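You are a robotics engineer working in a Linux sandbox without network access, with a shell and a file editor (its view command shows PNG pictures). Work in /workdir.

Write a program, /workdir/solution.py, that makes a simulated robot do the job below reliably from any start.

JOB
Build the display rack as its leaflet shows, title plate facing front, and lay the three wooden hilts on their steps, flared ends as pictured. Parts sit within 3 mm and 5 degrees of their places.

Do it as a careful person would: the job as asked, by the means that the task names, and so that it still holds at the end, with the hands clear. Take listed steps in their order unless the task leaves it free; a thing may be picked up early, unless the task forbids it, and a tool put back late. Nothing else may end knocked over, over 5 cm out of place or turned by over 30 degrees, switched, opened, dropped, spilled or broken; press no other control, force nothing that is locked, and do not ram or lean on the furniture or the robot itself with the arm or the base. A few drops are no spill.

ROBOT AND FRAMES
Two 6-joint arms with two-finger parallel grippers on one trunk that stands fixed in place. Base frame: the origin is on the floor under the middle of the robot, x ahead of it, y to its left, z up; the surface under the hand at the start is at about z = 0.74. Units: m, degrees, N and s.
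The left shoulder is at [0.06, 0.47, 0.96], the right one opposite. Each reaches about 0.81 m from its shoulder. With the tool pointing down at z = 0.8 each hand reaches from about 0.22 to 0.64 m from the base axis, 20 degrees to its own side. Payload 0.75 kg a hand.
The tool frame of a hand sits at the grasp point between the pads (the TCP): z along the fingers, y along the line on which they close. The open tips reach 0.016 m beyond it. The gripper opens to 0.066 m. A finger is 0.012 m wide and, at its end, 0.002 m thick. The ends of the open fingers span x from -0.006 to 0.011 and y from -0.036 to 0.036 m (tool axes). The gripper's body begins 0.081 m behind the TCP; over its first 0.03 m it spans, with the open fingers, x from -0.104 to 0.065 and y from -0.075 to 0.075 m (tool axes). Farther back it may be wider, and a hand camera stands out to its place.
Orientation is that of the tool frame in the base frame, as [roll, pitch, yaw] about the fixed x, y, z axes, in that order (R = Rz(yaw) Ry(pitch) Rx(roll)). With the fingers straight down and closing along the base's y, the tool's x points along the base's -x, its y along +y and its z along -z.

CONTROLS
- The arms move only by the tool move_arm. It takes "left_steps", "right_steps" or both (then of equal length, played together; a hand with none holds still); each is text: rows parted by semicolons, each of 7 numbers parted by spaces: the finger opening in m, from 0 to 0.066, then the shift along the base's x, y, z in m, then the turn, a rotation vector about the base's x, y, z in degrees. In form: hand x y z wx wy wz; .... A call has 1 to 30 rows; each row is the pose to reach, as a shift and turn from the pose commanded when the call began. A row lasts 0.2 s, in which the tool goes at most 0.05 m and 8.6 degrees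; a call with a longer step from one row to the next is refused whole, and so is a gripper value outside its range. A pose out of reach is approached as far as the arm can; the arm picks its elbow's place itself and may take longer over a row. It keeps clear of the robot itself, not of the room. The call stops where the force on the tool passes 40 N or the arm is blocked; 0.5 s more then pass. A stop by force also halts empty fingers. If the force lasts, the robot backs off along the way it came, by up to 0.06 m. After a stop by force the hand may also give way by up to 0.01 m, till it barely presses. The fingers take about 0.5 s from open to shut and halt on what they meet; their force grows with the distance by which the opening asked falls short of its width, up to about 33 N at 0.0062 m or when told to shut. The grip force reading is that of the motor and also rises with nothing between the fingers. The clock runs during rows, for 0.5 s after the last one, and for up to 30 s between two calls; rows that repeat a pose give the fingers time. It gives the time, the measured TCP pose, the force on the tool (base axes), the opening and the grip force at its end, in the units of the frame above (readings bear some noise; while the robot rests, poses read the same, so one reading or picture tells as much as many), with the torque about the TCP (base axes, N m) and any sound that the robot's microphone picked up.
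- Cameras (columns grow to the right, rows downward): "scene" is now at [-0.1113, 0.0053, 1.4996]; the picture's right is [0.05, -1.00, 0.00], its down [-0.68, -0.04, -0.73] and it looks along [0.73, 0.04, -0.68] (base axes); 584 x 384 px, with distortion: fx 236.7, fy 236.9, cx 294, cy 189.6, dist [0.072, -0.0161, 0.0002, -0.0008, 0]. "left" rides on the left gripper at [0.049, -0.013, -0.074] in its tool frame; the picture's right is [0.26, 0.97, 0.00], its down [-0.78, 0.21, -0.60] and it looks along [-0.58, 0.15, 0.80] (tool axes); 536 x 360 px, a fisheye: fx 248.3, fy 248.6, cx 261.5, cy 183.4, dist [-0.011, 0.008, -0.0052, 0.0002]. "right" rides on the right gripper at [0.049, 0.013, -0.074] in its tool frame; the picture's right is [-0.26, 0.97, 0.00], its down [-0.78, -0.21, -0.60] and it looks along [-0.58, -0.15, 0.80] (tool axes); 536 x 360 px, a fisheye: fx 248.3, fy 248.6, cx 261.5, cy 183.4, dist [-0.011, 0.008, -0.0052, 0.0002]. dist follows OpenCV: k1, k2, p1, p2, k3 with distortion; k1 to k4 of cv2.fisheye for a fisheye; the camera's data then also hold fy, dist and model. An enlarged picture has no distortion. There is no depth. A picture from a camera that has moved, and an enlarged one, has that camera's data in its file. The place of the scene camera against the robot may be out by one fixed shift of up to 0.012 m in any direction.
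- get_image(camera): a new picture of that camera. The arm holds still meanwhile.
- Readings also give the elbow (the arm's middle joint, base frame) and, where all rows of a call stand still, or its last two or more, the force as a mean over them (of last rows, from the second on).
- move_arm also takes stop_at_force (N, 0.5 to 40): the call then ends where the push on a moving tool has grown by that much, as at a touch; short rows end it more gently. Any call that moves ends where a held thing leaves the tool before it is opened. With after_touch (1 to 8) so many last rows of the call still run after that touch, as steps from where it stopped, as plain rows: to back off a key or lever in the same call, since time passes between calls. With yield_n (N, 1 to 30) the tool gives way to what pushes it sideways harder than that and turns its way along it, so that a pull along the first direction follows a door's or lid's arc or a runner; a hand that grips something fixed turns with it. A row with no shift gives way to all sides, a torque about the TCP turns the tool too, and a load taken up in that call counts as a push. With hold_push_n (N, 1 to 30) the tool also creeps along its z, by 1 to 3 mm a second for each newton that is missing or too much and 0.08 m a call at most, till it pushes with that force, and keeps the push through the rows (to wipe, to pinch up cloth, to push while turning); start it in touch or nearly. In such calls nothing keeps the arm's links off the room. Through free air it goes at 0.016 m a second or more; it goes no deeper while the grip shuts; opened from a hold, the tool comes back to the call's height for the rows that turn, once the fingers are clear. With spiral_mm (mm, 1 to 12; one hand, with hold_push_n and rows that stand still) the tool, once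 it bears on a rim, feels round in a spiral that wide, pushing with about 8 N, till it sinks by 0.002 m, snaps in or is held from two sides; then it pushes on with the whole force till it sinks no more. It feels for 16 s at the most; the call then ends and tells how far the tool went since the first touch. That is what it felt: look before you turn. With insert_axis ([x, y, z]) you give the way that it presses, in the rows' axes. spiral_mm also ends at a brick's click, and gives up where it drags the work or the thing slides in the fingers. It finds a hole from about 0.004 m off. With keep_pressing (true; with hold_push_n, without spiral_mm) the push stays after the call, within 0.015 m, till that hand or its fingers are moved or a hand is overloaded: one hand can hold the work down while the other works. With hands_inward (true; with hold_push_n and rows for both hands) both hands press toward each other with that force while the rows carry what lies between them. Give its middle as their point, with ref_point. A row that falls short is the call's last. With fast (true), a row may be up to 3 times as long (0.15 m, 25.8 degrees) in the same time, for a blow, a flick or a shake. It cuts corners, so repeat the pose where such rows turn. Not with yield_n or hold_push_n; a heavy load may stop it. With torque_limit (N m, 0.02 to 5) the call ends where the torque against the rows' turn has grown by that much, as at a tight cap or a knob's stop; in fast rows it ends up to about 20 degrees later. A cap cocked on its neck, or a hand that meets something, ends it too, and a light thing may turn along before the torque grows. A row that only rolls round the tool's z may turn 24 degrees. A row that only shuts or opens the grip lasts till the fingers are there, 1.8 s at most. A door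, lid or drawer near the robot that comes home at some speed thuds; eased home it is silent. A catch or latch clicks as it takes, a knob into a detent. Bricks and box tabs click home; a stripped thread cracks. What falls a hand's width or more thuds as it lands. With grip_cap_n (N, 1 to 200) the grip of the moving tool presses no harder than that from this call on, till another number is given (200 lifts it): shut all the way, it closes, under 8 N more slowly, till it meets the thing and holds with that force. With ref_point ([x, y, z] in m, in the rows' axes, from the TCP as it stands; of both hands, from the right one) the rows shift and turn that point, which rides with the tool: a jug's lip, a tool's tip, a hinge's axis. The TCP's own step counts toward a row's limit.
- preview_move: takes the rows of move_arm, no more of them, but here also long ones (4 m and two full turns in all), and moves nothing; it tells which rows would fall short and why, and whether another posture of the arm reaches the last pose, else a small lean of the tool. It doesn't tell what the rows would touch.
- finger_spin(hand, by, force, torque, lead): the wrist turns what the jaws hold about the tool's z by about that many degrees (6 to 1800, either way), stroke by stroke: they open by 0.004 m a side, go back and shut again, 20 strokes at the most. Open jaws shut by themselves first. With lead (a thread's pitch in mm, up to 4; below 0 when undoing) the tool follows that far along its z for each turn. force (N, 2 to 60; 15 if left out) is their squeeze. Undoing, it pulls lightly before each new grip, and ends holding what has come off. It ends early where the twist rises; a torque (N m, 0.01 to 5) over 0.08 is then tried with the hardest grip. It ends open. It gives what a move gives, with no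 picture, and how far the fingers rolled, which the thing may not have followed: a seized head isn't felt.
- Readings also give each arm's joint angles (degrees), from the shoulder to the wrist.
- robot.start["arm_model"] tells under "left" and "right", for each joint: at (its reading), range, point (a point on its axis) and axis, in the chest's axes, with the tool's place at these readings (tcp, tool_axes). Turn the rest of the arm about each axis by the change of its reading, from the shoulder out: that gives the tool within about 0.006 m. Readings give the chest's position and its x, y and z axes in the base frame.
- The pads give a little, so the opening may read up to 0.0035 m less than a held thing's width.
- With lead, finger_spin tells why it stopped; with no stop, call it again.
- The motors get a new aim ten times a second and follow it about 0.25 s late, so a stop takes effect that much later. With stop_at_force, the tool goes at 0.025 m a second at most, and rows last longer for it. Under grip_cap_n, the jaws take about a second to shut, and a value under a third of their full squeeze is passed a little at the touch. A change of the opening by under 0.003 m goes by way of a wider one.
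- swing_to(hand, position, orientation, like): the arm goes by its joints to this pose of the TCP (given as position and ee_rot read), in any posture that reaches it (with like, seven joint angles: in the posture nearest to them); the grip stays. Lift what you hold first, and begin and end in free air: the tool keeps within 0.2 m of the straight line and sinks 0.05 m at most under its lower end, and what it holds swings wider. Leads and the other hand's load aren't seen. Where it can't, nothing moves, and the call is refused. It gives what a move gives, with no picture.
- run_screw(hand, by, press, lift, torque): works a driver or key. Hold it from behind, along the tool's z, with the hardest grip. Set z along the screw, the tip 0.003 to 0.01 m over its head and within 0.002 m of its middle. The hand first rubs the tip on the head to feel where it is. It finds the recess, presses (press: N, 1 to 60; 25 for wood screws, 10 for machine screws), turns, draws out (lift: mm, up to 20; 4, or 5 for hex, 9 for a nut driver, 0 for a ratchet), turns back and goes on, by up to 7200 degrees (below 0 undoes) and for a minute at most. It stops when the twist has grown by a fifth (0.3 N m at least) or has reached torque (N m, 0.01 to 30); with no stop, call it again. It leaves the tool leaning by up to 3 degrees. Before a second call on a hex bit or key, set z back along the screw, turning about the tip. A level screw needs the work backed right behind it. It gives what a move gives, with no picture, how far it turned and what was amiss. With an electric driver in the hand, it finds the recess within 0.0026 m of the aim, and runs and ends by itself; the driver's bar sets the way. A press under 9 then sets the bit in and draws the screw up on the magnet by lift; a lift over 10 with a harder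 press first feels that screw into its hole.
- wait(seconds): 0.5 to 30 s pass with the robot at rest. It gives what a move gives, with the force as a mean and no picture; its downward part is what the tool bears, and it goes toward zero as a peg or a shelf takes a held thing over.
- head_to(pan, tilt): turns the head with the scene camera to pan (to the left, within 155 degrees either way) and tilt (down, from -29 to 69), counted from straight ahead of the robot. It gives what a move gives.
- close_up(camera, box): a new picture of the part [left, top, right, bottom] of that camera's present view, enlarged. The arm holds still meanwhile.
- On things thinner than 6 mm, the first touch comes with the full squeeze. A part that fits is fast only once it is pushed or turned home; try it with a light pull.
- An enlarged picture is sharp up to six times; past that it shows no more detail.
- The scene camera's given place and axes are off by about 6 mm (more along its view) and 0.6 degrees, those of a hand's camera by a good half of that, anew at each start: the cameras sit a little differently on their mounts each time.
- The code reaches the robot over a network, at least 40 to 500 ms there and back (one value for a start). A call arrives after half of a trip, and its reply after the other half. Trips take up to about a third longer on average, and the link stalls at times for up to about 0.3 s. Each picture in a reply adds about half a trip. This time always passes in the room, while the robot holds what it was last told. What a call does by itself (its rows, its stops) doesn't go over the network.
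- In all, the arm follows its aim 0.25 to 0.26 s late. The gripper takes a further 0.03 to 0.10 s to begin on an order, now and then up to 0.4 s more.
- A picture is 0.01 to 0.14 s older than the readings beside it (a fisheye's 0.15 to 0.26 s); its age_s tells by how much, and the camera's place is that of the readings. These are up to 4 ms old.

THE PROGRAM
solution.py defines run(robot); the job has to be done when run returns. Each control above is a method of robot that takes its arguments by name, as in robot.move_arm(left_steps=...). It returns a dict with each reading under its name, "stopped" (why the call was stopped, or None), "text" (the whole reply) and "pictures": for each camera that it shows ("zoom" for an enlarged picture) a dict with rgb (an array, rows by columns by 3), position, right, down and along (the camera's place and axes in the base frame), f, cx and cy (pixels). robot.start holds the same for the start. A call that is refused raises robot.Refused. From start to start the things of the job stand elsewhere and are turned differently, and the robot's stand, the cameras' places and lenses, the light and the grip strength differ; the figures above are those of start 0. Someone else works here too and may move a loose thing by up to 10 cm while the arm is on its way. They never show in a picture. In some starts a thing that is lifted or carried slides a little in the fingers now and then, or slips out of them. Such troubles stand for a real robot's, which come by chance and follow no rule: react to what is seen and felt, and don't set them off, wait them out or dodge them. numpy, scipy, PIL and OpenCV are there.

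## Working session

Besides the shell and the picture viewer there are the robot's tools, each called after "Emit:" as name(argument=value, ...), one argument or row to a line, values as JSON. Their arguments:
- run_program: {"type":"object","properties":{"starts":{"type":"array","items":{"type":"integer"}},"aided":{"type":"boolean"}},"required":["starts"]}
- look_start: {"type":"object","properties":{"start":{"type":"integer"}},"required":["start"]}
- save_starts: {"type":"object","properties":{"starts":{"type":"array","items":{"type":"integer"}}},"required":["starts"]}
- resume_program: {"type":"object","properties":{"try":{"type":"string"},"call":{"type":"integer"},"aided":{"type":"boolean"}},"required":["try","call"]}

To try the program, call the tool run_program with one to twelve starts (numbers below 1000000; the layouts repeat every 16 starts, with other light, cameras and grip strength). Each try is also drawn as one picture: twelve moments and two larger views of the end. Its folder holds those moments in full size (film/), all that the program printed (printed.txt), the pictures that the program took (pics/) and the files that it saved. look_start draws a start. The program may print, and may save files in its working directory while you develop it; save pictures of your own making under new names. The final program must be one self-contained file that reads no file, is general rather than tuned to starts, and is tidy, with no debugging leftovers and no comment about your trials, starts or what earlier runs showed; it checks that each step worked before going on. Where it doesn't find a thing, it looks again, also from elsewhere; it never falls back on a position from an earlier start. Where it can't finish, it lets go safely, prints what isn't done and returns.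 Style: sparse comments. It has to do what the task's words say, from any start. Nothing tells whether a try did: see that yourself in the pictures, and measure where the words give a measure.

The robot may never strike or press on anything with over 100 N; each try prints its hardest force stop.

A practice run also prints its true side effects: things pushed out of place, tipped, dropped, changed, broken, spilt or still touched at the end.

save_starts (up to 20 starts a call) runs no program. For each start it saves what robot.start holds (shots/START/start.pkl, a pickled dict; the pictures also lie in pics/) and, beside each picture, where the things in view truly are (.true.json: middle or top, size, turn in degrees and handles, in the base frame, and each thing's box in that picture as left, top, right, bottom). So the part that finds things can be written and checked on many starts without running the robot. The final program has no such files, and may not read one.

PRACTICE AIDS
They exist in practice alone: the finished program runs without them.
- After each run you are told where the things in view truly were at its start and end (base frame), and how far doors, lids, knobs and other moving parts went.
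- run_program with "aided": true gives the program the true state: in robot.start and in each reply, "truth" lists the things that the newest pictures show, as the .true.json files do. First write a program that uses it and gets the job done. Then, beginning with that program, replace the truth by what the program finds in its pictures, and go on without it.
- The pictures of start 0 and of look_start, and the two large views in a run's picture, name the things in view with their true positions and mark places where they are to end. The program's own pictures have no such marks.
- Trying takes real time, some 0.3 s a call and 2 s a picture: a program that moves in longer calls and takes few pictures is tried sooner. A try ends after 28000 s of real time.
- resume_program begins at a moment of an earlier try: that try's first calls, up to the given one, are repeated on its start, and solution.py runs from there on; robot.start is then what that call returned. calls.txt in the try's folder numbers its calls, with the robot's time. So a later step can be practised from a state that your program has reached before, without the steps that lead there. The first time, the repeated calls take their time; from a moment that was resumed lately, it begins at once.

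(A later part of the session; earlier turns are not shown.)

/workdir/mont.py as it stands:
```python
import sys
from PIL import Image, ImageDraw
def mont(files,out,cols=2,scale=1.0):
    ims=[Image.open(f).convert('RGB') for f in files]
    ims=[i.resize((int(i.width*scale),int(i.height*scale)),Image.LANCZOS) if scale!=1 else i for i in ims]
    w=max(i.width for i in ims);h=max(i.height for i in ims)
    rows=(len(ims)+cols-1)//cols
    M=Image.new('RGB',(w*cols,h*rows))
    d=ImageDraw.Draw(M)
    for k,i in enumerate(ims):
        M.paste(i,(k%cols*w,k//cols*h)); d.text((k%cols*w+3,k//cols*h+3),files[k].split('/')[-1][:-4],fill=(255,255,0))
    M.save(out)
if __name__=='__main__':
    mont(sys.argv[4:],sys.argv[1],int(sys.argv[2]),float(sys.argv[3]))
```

Emit:
run_program(
  starts=[0],
)

```text
start 0: the program ran to its end; ended at 41 s after 48 calls; force stops 0; side effects: none; picture: runs/005_start0/film.png
truly, at the start (base frame, m): stepped upright middle [0.513, 0.275, 0.805], turned -90.0 degrees; stepped upright middle [0.513, 0.345, 0.805], turned -90.0 degrees; oak tie rail middle [0.606, -0.305, 0.759], turned -122.0 degrees; locking peg middle [0.337, 0.307, 0.782], turned -108.0 degrees; locking peg middle [0.39, 0.445, 0.782], turned -73.0 degrees; hilt saddle middle [0.284, 0.264, 0.768], turned 83.0 degrees; hilt saddle middle [0.292, 0.161, 0.767], turned -70.0 degrees; hilt saddle middle [0.45, 0.516, 0.754], turned 179.0 degrees; hilt saddle middle [0.649, 0.289, 0.767], turned -85.0 degrees; hilt saddle middle [0.569, 0.472, 0.767], turned 2.0 degrees; hilt saddle middle [0.5, 0.473, 0.767], turned 59.0 degrees; brass title plate middle [0.303, 0.06, 0.767], turned -90.0 degrees; cream wooden hilt middle [0.408, -0.25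, 0.774], turned -90.0 degrees; red wooden hilt middle [0.483, -0.25, 0.774], turned -90.0 degrees; brown wooden hilt middle [0.333, -0.25, 0.774], turned -90.0 degrees; walnut plinth middle [0.456, 0.06, 0.761], turned -90.0 degrees
truly, at the end (base frame, m): stepped upright middle [0.513, 0.275, 0.805], turned -90.0 degrees; stepped upright middle [0.513, 0.345, 0.805], turned -90.0 degrees; oak tie rail middle [0.606, -0.305, 0.759], turned -122.0 degrees; locking peg middle [0.337, 0.307, 0.782], turned -108.0 degrees; locking peg middle [0.39, 0.445, 0.782], turned -73.0 degrees; hilt saddle middle [0.284, 0.264, 0.768], turned 83.0 degrees; hilt saddle middle [0.292, 0.161, 0.767], turned -70.0 degrees; hilt saddle middle [0.45, 0.516, 0.754], turned 179.0 degrees; hilt saddle middle [0.649, 0.289, 0.767], turned -85.0 degrees; hilt saddle middle [0.569, 0.472, 0.767], turned 2.0 degrees; hilt saddle middle [0.5, 0.473, 0.767], turned 59.0 degrees; brass title plate middle [0.303, 0.06, 0.767], turned -90.0 degrees; cream wooden hilt middle [0.408, -0.25, 0.774], turned -90.0 degrees; red wooden hilt middle [0.483, -0.25, 0.774], turned -90.0 degrees; brown wooden hilt middle [0.333, -0.25, 0.774], turned -90.0 degrees; folded blue t-shirt middle [0.555, 0.687, 0.771], turned -89.0 degrees
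st pose from here)
left [0.27 0.2  0.96] err mm [ 0.2  1.8 -1.5] deg [0.5 0.5 0.1] [62.0, -5.6, 0.0, 118.8, -20.3, 59.5, 71.2] [1.7, 0.1, 2.7] 4.8 None
left [0.27 0.2  0.84] err mm [ 0.6  1.7 -1.3] deg [0.5 0.2 0.1] [62.0, 8.4, 0.0, 129.1, -29.9, 37.2, 85.2] [-0.2, -1.5, 2.9] 6.0 None
left [0.27 0.2  0.96] err mm [ -2.5   4.5 -12.6] deg [1.6 0.8 0.4] [62.3, -4.7, 0.0, 119.9, -20.7, 58.8, 72.2] [-1.4, -0.5, -3.9] 8.2 None
left [0.31 0.31 0.98] err mm [-1.7 -0.7 -4.1] deg [ 0.6  0.9 -0.4] [55.9, -24.6, 0.0, 142.1, -51.5, 47.6, 86.3] [2.1, -5.2, 0.9] 9.6 None
left [0.31 0.31 0.86] err mm [ 1.1  1.1 -0.6] deg [0.2 0.2 0.4] [55.5, -2.4, 0.0, 152.9, -89.2, 35.8, 135.2] [2.0, -0.7, 2.2] 11.2 None
left [0.31 0.31 0.98] err mm [-3.   2.6 -9.4] deg [ 1.3  0.9 -0.1] [56.0, -24.5, 0.0, 143.1, -52.4, 47.5, 87.4] [-0.3, 0.0, -4.3] 13.6 None
left [0.5  0.42 0.98] err mm [-4.3 -2.1 -8.2] deg [ 0.5  1.6 -0. ] [-11.3, 21.8, 0.0, 88.2, 43.3, 84.5, -110.8] [-7.1, -2.7, -1.2] 16.9 None
left [0.5  0.42 0.86] err mm [-1.5 -2.  -2.5] deg [ 0.3  0.6 -0.4] [-11.4, 32.4, 0.0, 95.0, 46.3, 71.8, -124.4] [1.7, -0.1, 1.9] 18.0 None
left [0.5  0.42 0.98] err mm [ -3.   -2.7 -17.4] deg [-0.3  2.  -0.3] [-11.4, 23.1, 0.0, 88.4, 44.0, 84.2, -111.8] [0.1, 0.2, -4.4] 19.8 None
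left [0.56 0.42 0.96] err mm [ -1.1   4.1 -14.7] deg [0.5 2.  0.2] [7.7, 8.9, 0.0, 115.2, -37.2, 10.3, 41.7] [7.4, -0.7, -2.3] 22.6 None
left [0.56 0.42 0.84] err mm [-1.1  0.7 -3.7] deg [-0.3  0.9 -0.1] [7.9, 23.8, 0.0, 120.4, 23.6, -14.2, -17.6] [1.7, 1.5, 2.4] 24.6 None
left [0.56 0.42 0.96] err mm [ -5.    0.8 -20.3] deg [0.2 2.3 0. ] [8.2, 9.0, 0.0, 116.2, -40.1, 9.7, 45.1] [1.6, 1.2, -2.8] 27.5 None
left [0.5  0.31 1.05] err mm [-1.3  4.4 -9.1] deg [0.5 1.3 0.6] [21.1, 15.6, 0.0, 73.4, -3.7, 83.1, -158.2] [-7.9, 2.8, -3.6] 30.9 None
left [0.5  0.31 0.93] err mm [ 0.1  2.6 -3.4] deg [ 0.1  0.8 -0.1] [21.1, 19.2, 0.0, 90.4, -3.9, 61.9, -157.4] [1.2, 0.4, 1.7] 32.2 None
left [0.5  0.31 1.05] err mm [ -0.2   2.5 -19.7] deg [0.9 2.4 0.3] [21.3, 16.7, 0.0, 73.6, -3.7, 82.9, -158.3] [-0.1, -0.1, -4.3] 34.1 None
left [0.43 0.5  0.95] err mm [-1.2 -2.5 -7.3] deg [ 0.   1.3 -0.8] [-7.2, -12.8, 0.0, 139.3, 28.4, 11.5, -33.8] [6.4, 0.2, 0.2] 36.5 None
left [0.43 0.5  0.83] err mm [-0.7 -0.3 -1.9] deg [-0.   0.6  0.3] [-7.2, 9.9, 0.0, 146.2, -13.7, -20.8, 7.8] [1.8, 0.2, 2.9] 38.1 None
left [0.43 0.5  0.95] err mm [ -5.7  -2.  -13.3] deg [-0.2  2.2 -0. ] [-7.2, -12.7, 0.0, 140.2, 26.9, 11.2, -31.7] [0.7, -2.8, -3.1] 40.7 None
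```

```bash
cd /workdir; ls runs/005_start0 runs/005_start0/pics | grep -v json | tr '\n' ' '; head -3 runs/005_start0/printed.txt; P=runs/005_start0/pics; python3 mont.py tmp/a.png 3 1 $(ls $P/*.png | tail -n +4 | head -15);  python3 mont.py tmp/b.png 3 1 $(ls $P/*.png | tail -n +19)
```

```text
runs/005_start0: calls.txt film film.png log.pkl pics printed.txt solution.py  runs/005_start0/pics: 000_left.png 000_right.png 000_scene.png 006_left.png 007_zoom.png 008_zoom.png 009_scene.png 010_zoom.png 014_left.png 015_zoom.png 016_zoom.png 017_scene.png 018_zoom.png 023_left.png 024_zoom.png 025_scene.png 026_zoom.png 031_left.png 032_zoom.png 033_zoom.png 034_scene.png 035_zoom.png 040_left.png 041_zoom.png 042_scene.png 043_zoom.png 048_left.png 049_zoom.png 050_zoom.png 051_scene.png 052_zoom.png right [ 0.25 -0.45  1.05] err mm [ 0.3  1.9 -2. ] deg [0.1 0.6 0.2] [6.3, -31.6, 0.0, 121.4, 0.2, 90.8, 6.1] [4.7, 2.3, 4.6] 2.9 None
left hand would fall short: row 1 (row 1: the arm is stretched; short by 0.21 m and 0.0 degrees; no clear posture reaches the last pose from here)
left [0.27 0.2  0.96] err mm [ 0.2  1.8 -1.5] deg [0.5 0.5 0.1] [62.0, -5.6, 0.0, 118.8, -20.3, 59.5, 71.2] [1.7, 0.1, 2.7] 4.8 None
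```

View /workdir/tmp/a.png

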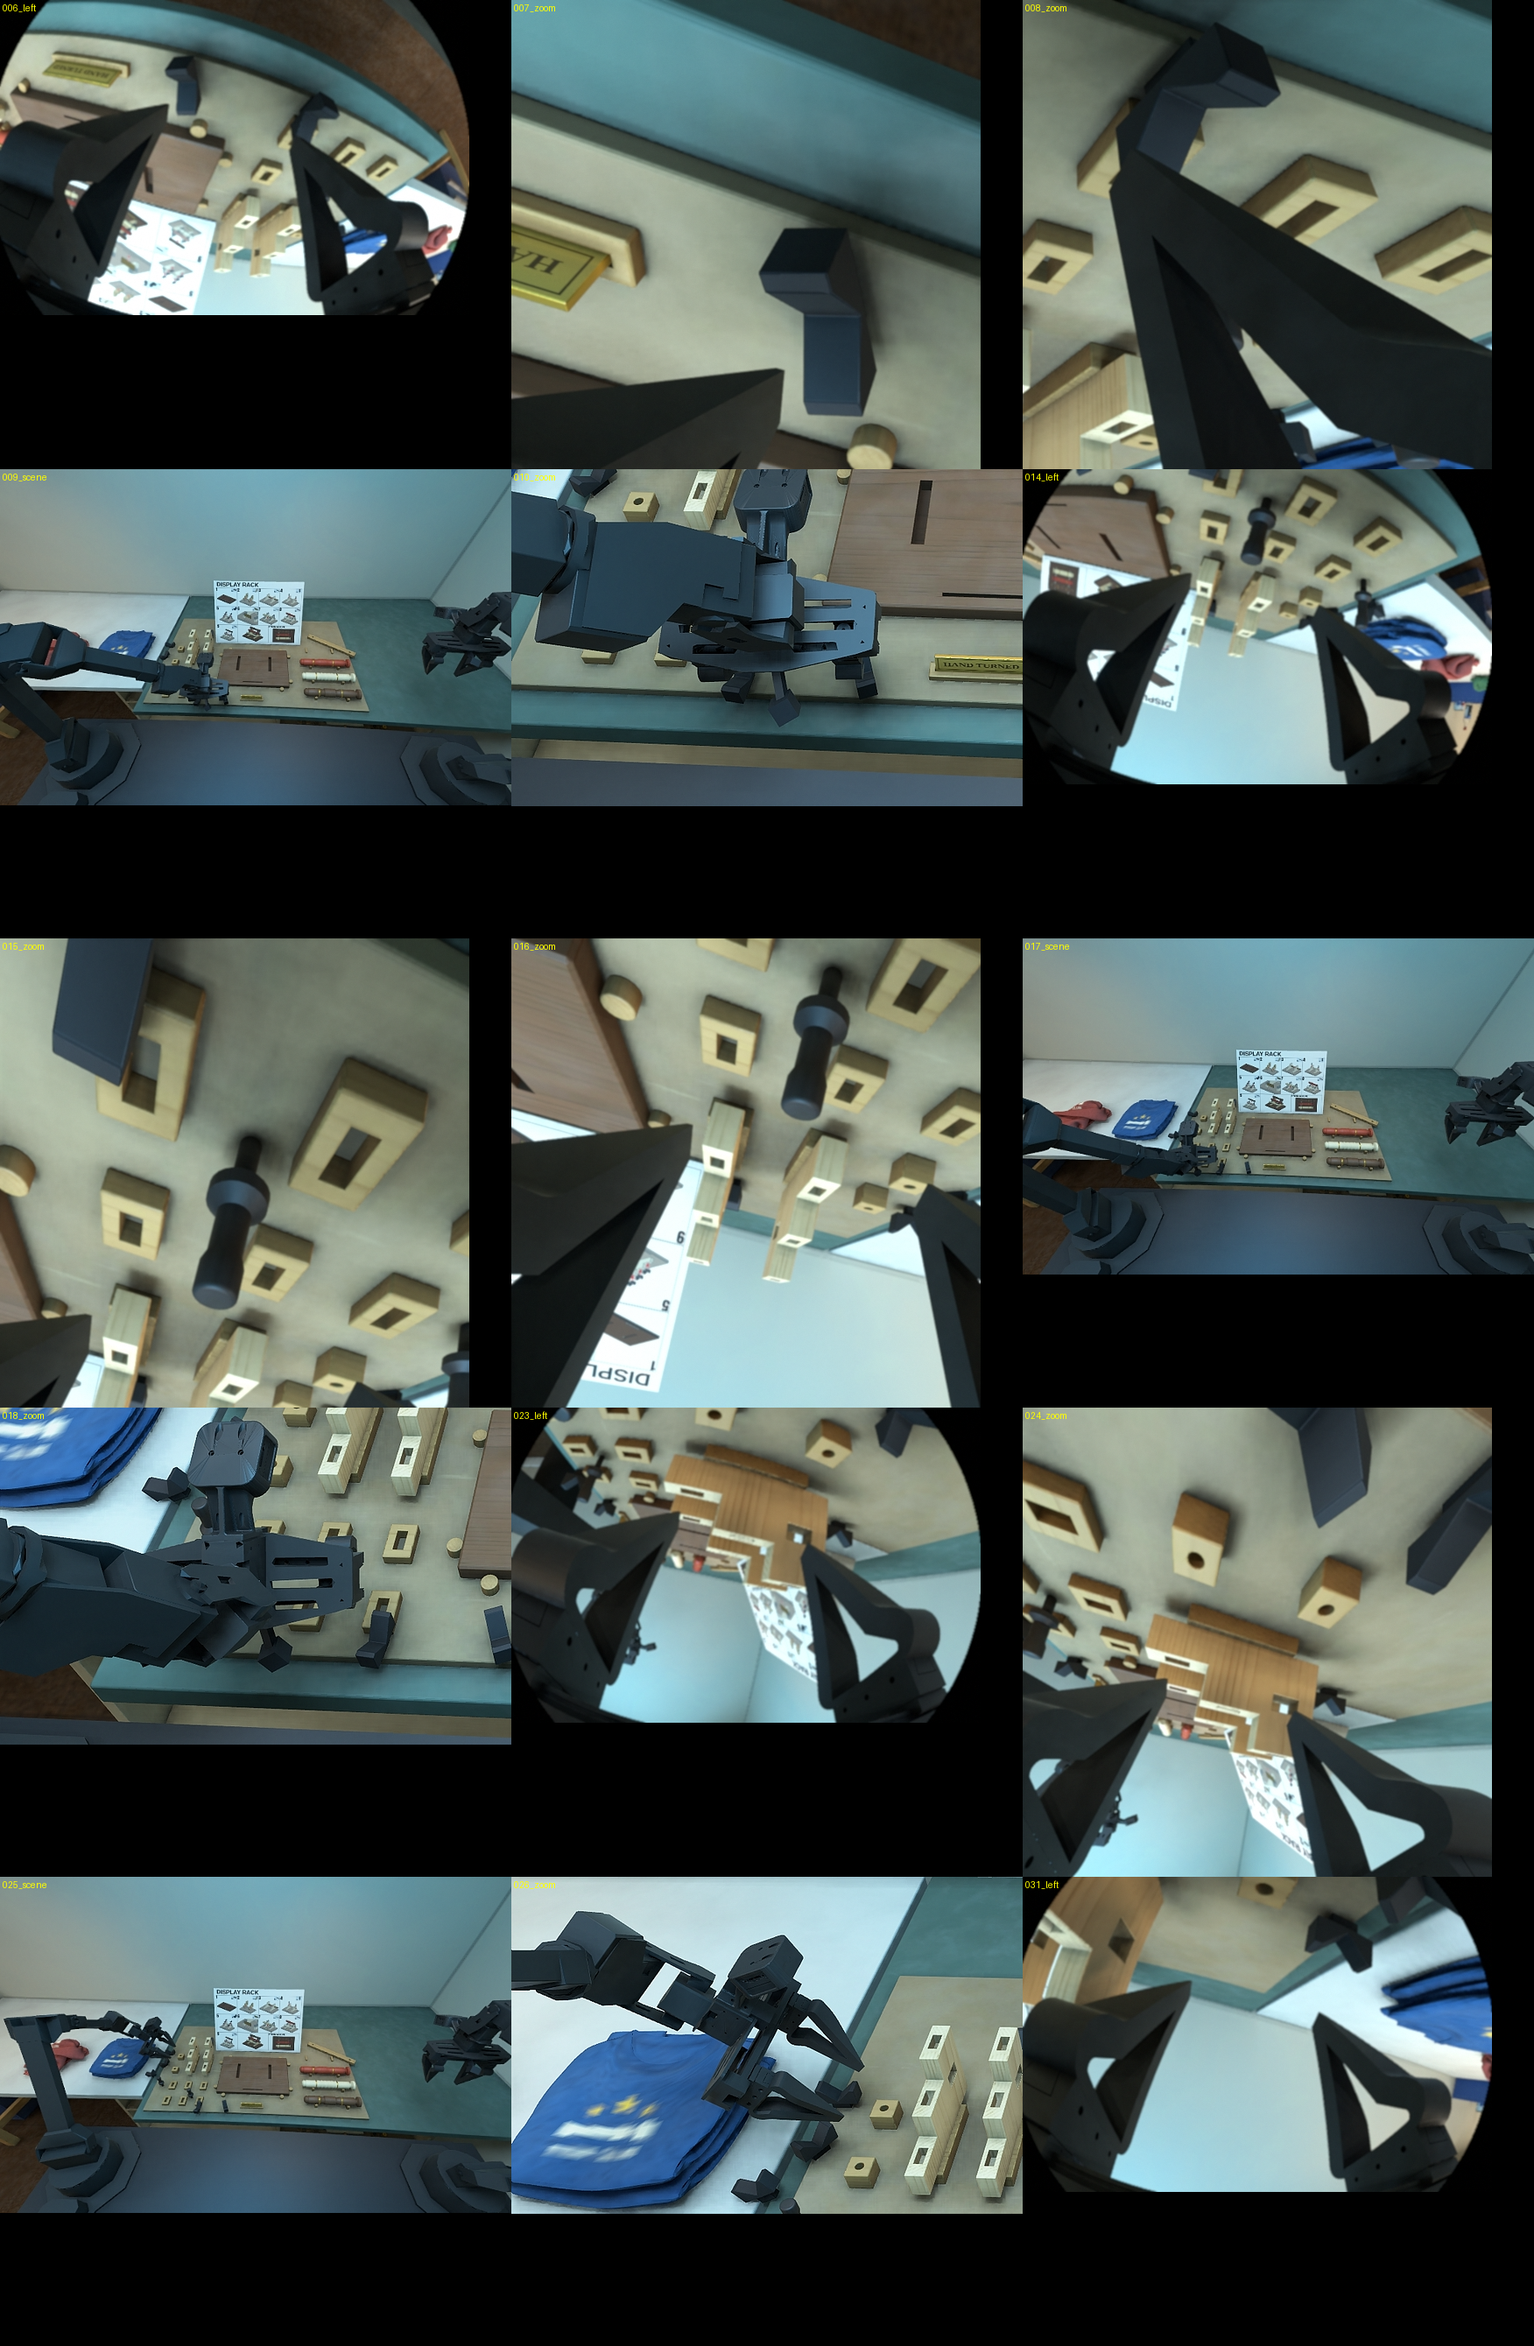

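View /workdir/tmp/b.png

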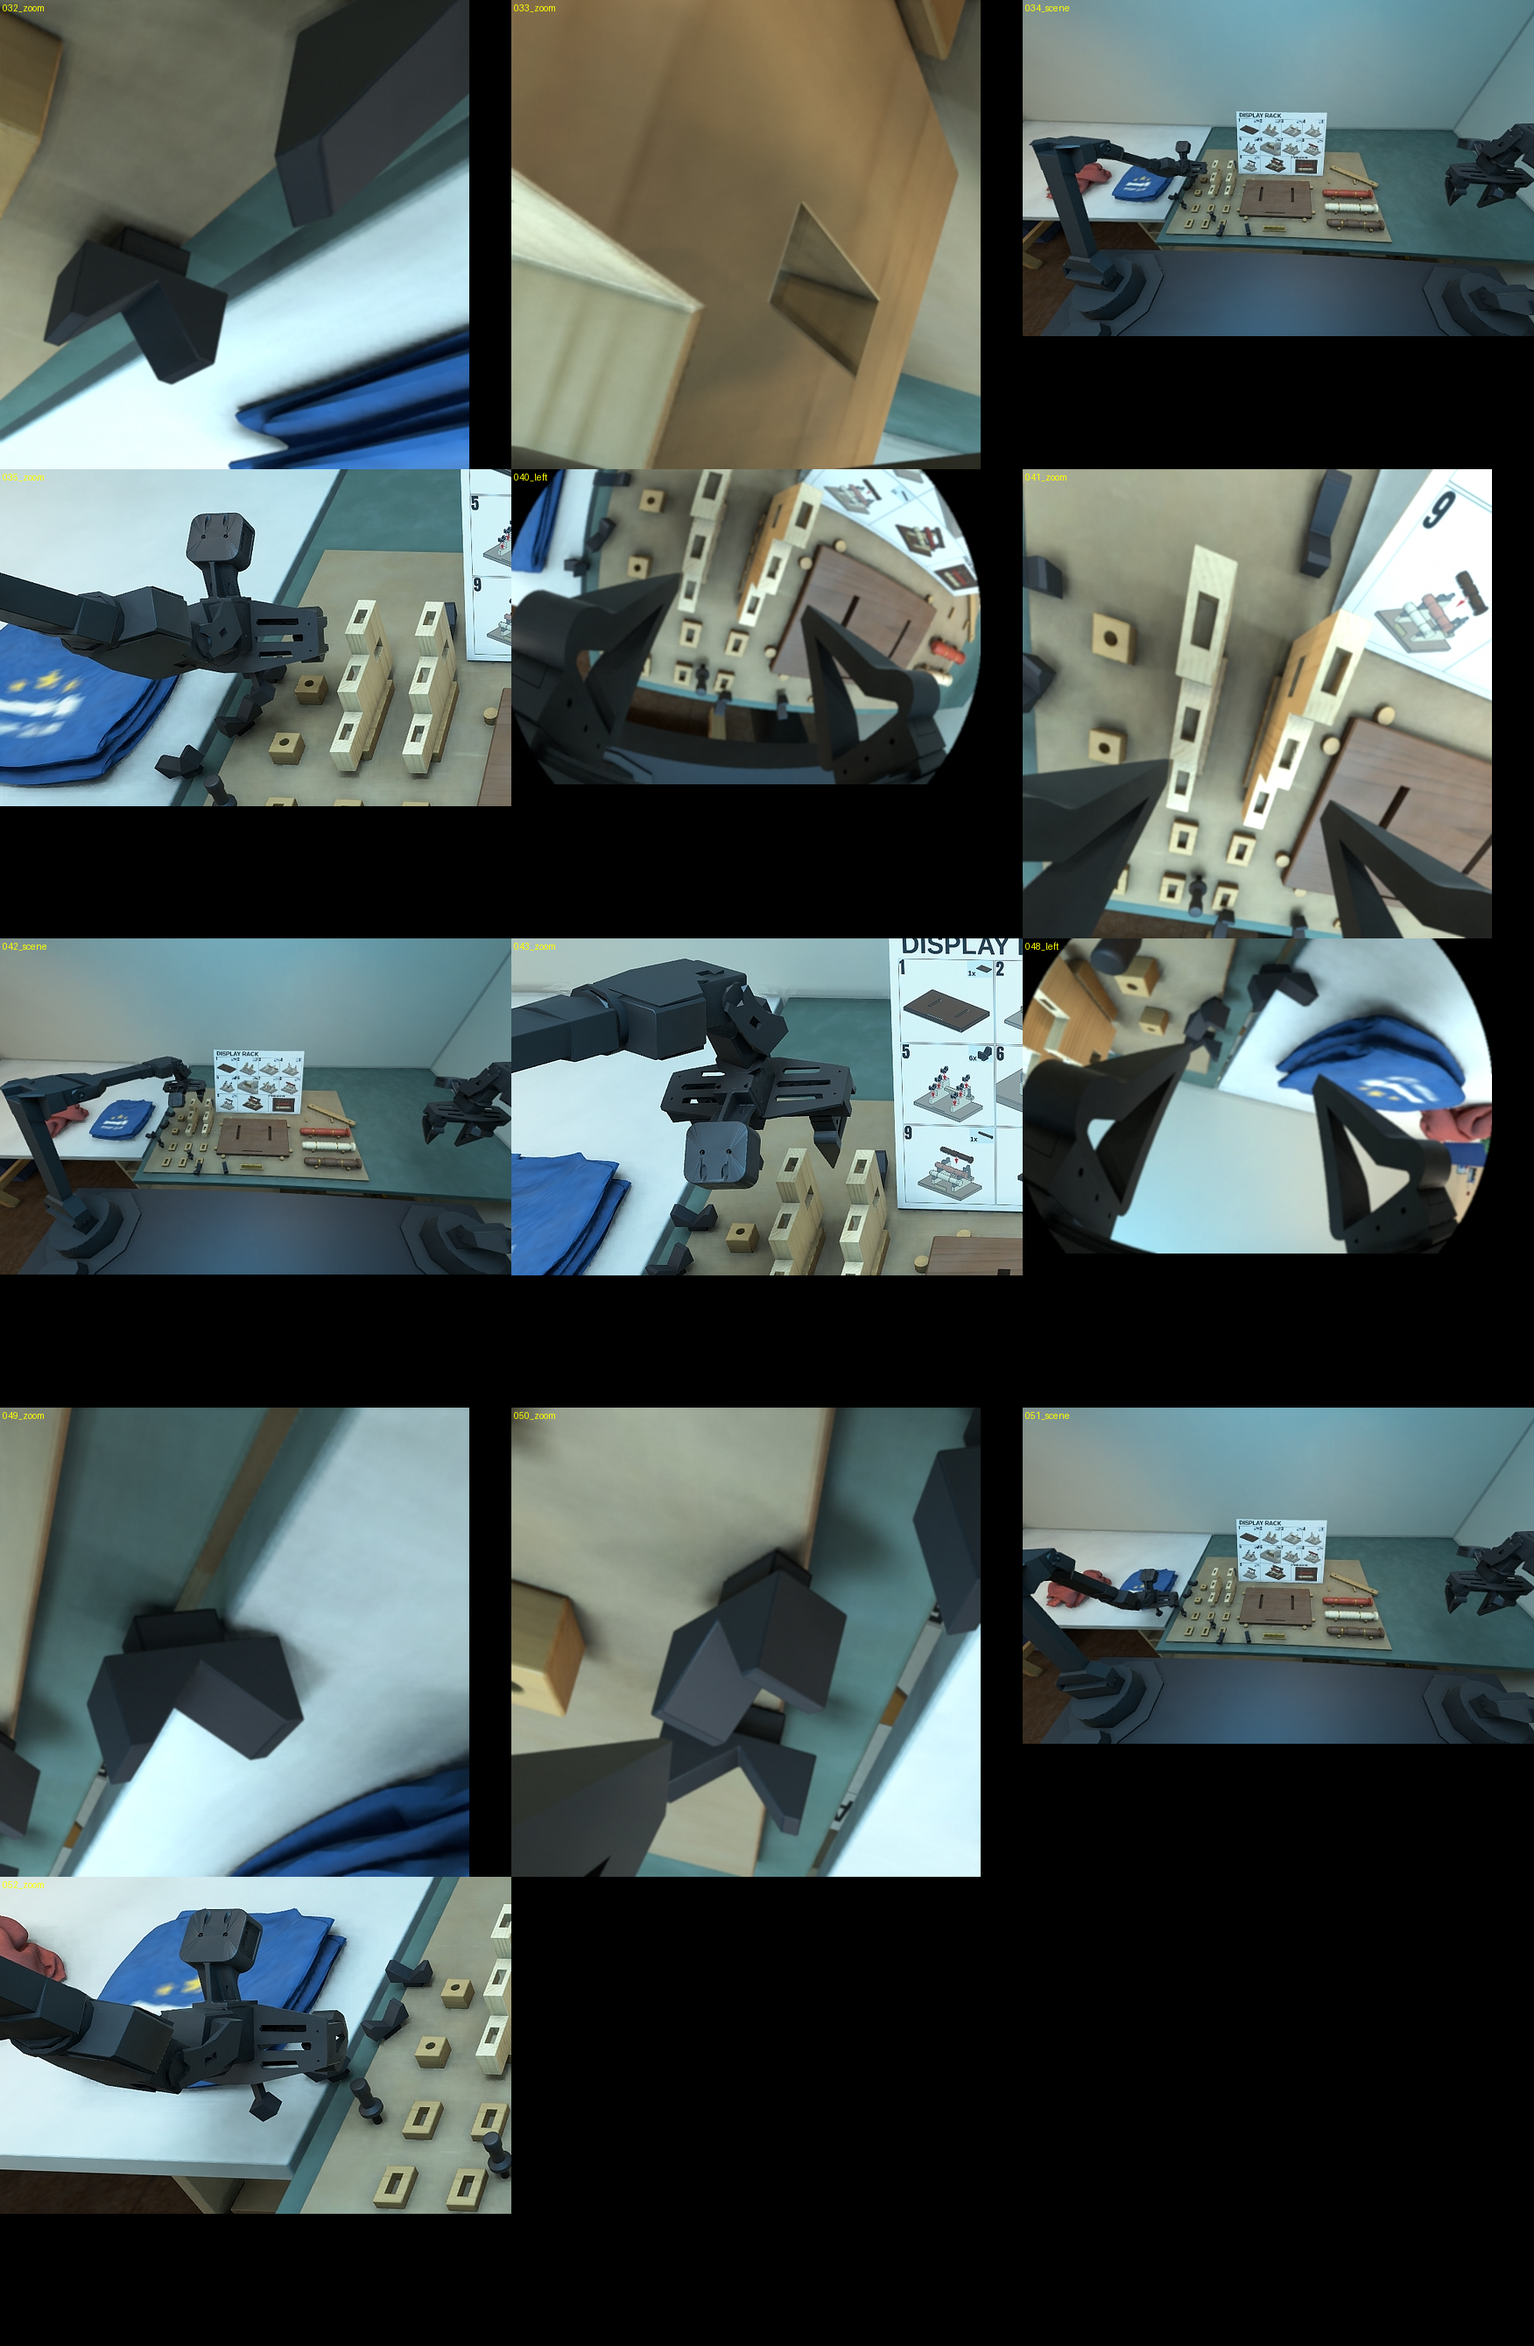

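```bash
cd /workdir; cat > rect0.py <<'E'
import json,numpy as np,cv2
from scipy.optimize import least_squares
from scipy.spatial.transform import Rotation as Rot
def load(n):
    c=json.load(open(n+'.json')); c['rgb']=cv2.imread(n+'.png'); return c
P='runs/003_start0/pics/'
cs=[load(P+n) for n in ('010_zoom','011_zoom','012_zoom')]
R0=np.array([cs[0][k] for k in ('right','down','along')]).T; C0=np.array(cs[0]['position'])
def pj(c,X,R,C):
    d=(X-C)@R; return np.stack([c['cx']+c['f']*d[...,0]/d[...,2],c['cy']+c['f']*d[...,1]/d[...,2]],-1)
O=np.array([0.4555,0.06,0])
X=O+np.array([[.0975,.15,.771],[.0975,-.15,.771],[-.0975,-.15,.771],[-.0975,.15,.771]])
uv=np.array([[162,64.5],[615,75.5],[634,332],[108,313]])/1.3-0.15
def f(x):
    return np.r_[(pj(cs[0],X,Rot.from_rotvec(x[:3]).as_matrix()@R0,C0+x[3:])-uv).ravel()/0.5,x[:3]/0.007,x[3:]/0.005]
s=least_squares(f,np.zeros(6)); print(s.x,s.fun[:8])
R=Rot.from_rotvec(s.x[:3]).as_matrix()@R0; C=C0+s.x[3:]
def bp(k,u,v,z,ox=0,oy=0):
    c=cs[k]; u=(u-ox)/1.3-.15; v=(v-oy)/1.3-.15
    d=R@np.array([(u-c['cx'])/c['f'],(v-c['cy'])/c['f'],1]); p=C+d*(z-C[2])/d[2]; return np.round((p-O)[:2]*1000,1)
print('slotL',[bp(0,*p,.771) for p in ((265,116),(284,117),(271,218),(249,217))])
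print('slotR',[bp(0,*p,.771) for p in ((483,122),(503,123),(503,225),(482,225))])
print('slotP',[bp(0,*p,.771) for p in ((300,295),(441,299),(441,305),(300,301))])
for z in (.764,.767):
  print('dowels',z,[bp(0,*p,z) for p in ((210,61),(567,70),(142,104),(630,119),(102,277),(645,295),(158,336),(580,350))])
print('plateholder',[bp(0,*p,.762) for p in ((281,412),(446,418),(446,432),(279,426))])
print('saddleholders',[bp(1,*p,.764,759) for p in ((1075,308),(1160,311),(1247,314),(1040,393),(1131,396),(1224,399))])
print('h',[bp(1,*p,.764,759) for p in ((1064,290),(1100,291),(1086,327),(1049,326),(1074,296),(1088,297),(1078,321),(1062,320))])
print('pegholders',[bp(1,*p,.772,759) for p in ((1116,146),(1085,221),(1108,135),(1139,136),(1131,156),(1098,155))])
print('mat',[bp(1,*p,.752,759) for p in ((912,453),(1110,2))],[bp(2,*p,.752,0,500) for p in ((428,500),(603,995))])
print('railblocks',[bp(2,*p,.762,0,500) for p in ((208,606),(219,606),(223,630),(212,630),(368,610),(380,610),(387,635),(375,635))])
print('hiltblocks',[bp(2,*p,.766,0,500) for p in ((242,724),(417,729),(257,815),(444,821),(275,918),(476,926))])
print('leaflet',[bp(0,*p,.755) for p in ((160,24),(712,38))])
print('upright tops',[bp(1,*p,z,759) for p,z in (((1177,40),.858),((1200,40),.858),((1186,83),.858),((1161,82),.858),((1168,111),.828),((1192,111),.828),((1176,155),.828),((1152,155),.828),((1158,183),.798),((1183,183),.798),((1168,228),.798),((1142,228),.798))])
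E
python3 rect0.py
```

```text
[ 0.00987925  0.00582013 -0.00892145 -0.00795488  0.00493472  0.00247628] [ 1.33614422 -1.18662993 -0.32979379  0.68744431  0.18867402 -0.64173947
 -1.13072022  1.12479757]
slotL [array([54.3, 76.6]), array([53.9, 64.3]), array([-26.5,  63.7]), array([-26.2,  77.1])]
slotR [array([ 54.4, -63.6]), array([ 54.1, -76.4]), array([-26.3, -76.3]), array([-26.8, -63.7])]
slotP [array([-80.6,  40.9]), array([-80.1, -40.5]), array([-84.2, -40.6]), array([-84.7,  40.5])]
dowels 0.764 [array([107.5, 120.5]), array([ 108.1, -119.4]), array([ 67.6, 159.7]), array([  66.5, -158.7]), array([-67.9, 159.8]), array([ -68. , -158.9]), array([-106.6,  120.1]), array([-106.2, -119.7])]
dowels 0.767 [array([104.8, 119.8]), array([ 105.3, -119.1]), array([ 65. , 158.9]), array([  63.9, -158.2]), array([-70., 159.]), array([ -70.1, -158.4]), array([-108.5,  119.4]), array([-108.1, -119.4])]
plateholder [array([-150.4,   45.1]), array([-150.4,  -45.3]), array([-158.8,  -45.5]), array([-158.8,   45.3])]
saddleholders [array([-62.3, 340.5]), array([-62.5, 276. ]), array([-62.6, 210.3]), array([-134.5,  340.8]), array([-134.3,  275.8]), array([-134.1,  209.8])]
h [array([-46.4, 354.4]), array([-46.2, 326.8]), array([-78.7, 326.6]), array([-78.9, 354.3]), array([-51.5, 345. ]), array([-52. , 334.1]), array([-73.7, 334.3]), array([-73.3, 346.5])]
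pegholders [array([ 95.4, 357.3]), array([ 14.3, 356.4]), array([107.8, 368.1]), array([107.6, 341.3]), array([ 84.6, 341.1]), array([ 84.7, 369.1])]
mat [array([-177.1,  418.7]), array([304.6, 434.9])] [array([ 264.3, -440. ]), array([-173.1, -439.2])]
railblocks [array([ 126.8, -240.5]), array([ 127.1, -248.8]), array([ 102.6, -248.7]), array([ 102.3, -240.6]), array([ 127. , -360.4]), array([ 127.3, -369.4]), array([ 102. , -369.2]), array([ 101.7, -360.3])]
hiltblocks [array([  11.3, -249.6]), array([  11.5, -369.3]), array([ -63.4, -249.1]), array([ -63.3, -369.3]), array([-138.1, -249.2]), array([-138.6, -370. ])]
leaflet [array([149.7, 162.5]), array([ 150.1, -221. ])]
upright tops [array([134.7, 296.5]), array([135.4, 277.8]), array([ 85.1, 275.5]), array([ 85.5, 295.5]), array([ 83.3, 296.4]), array([ 84. , 277.1]), array([ 36.3, 276.7]), array([ 35.7, 295.3]), array([ 33.5, 297.2]), array([ 34.2, 277.5]), array([-11. , 276.6]), array([-11.8, 296.3])]
```

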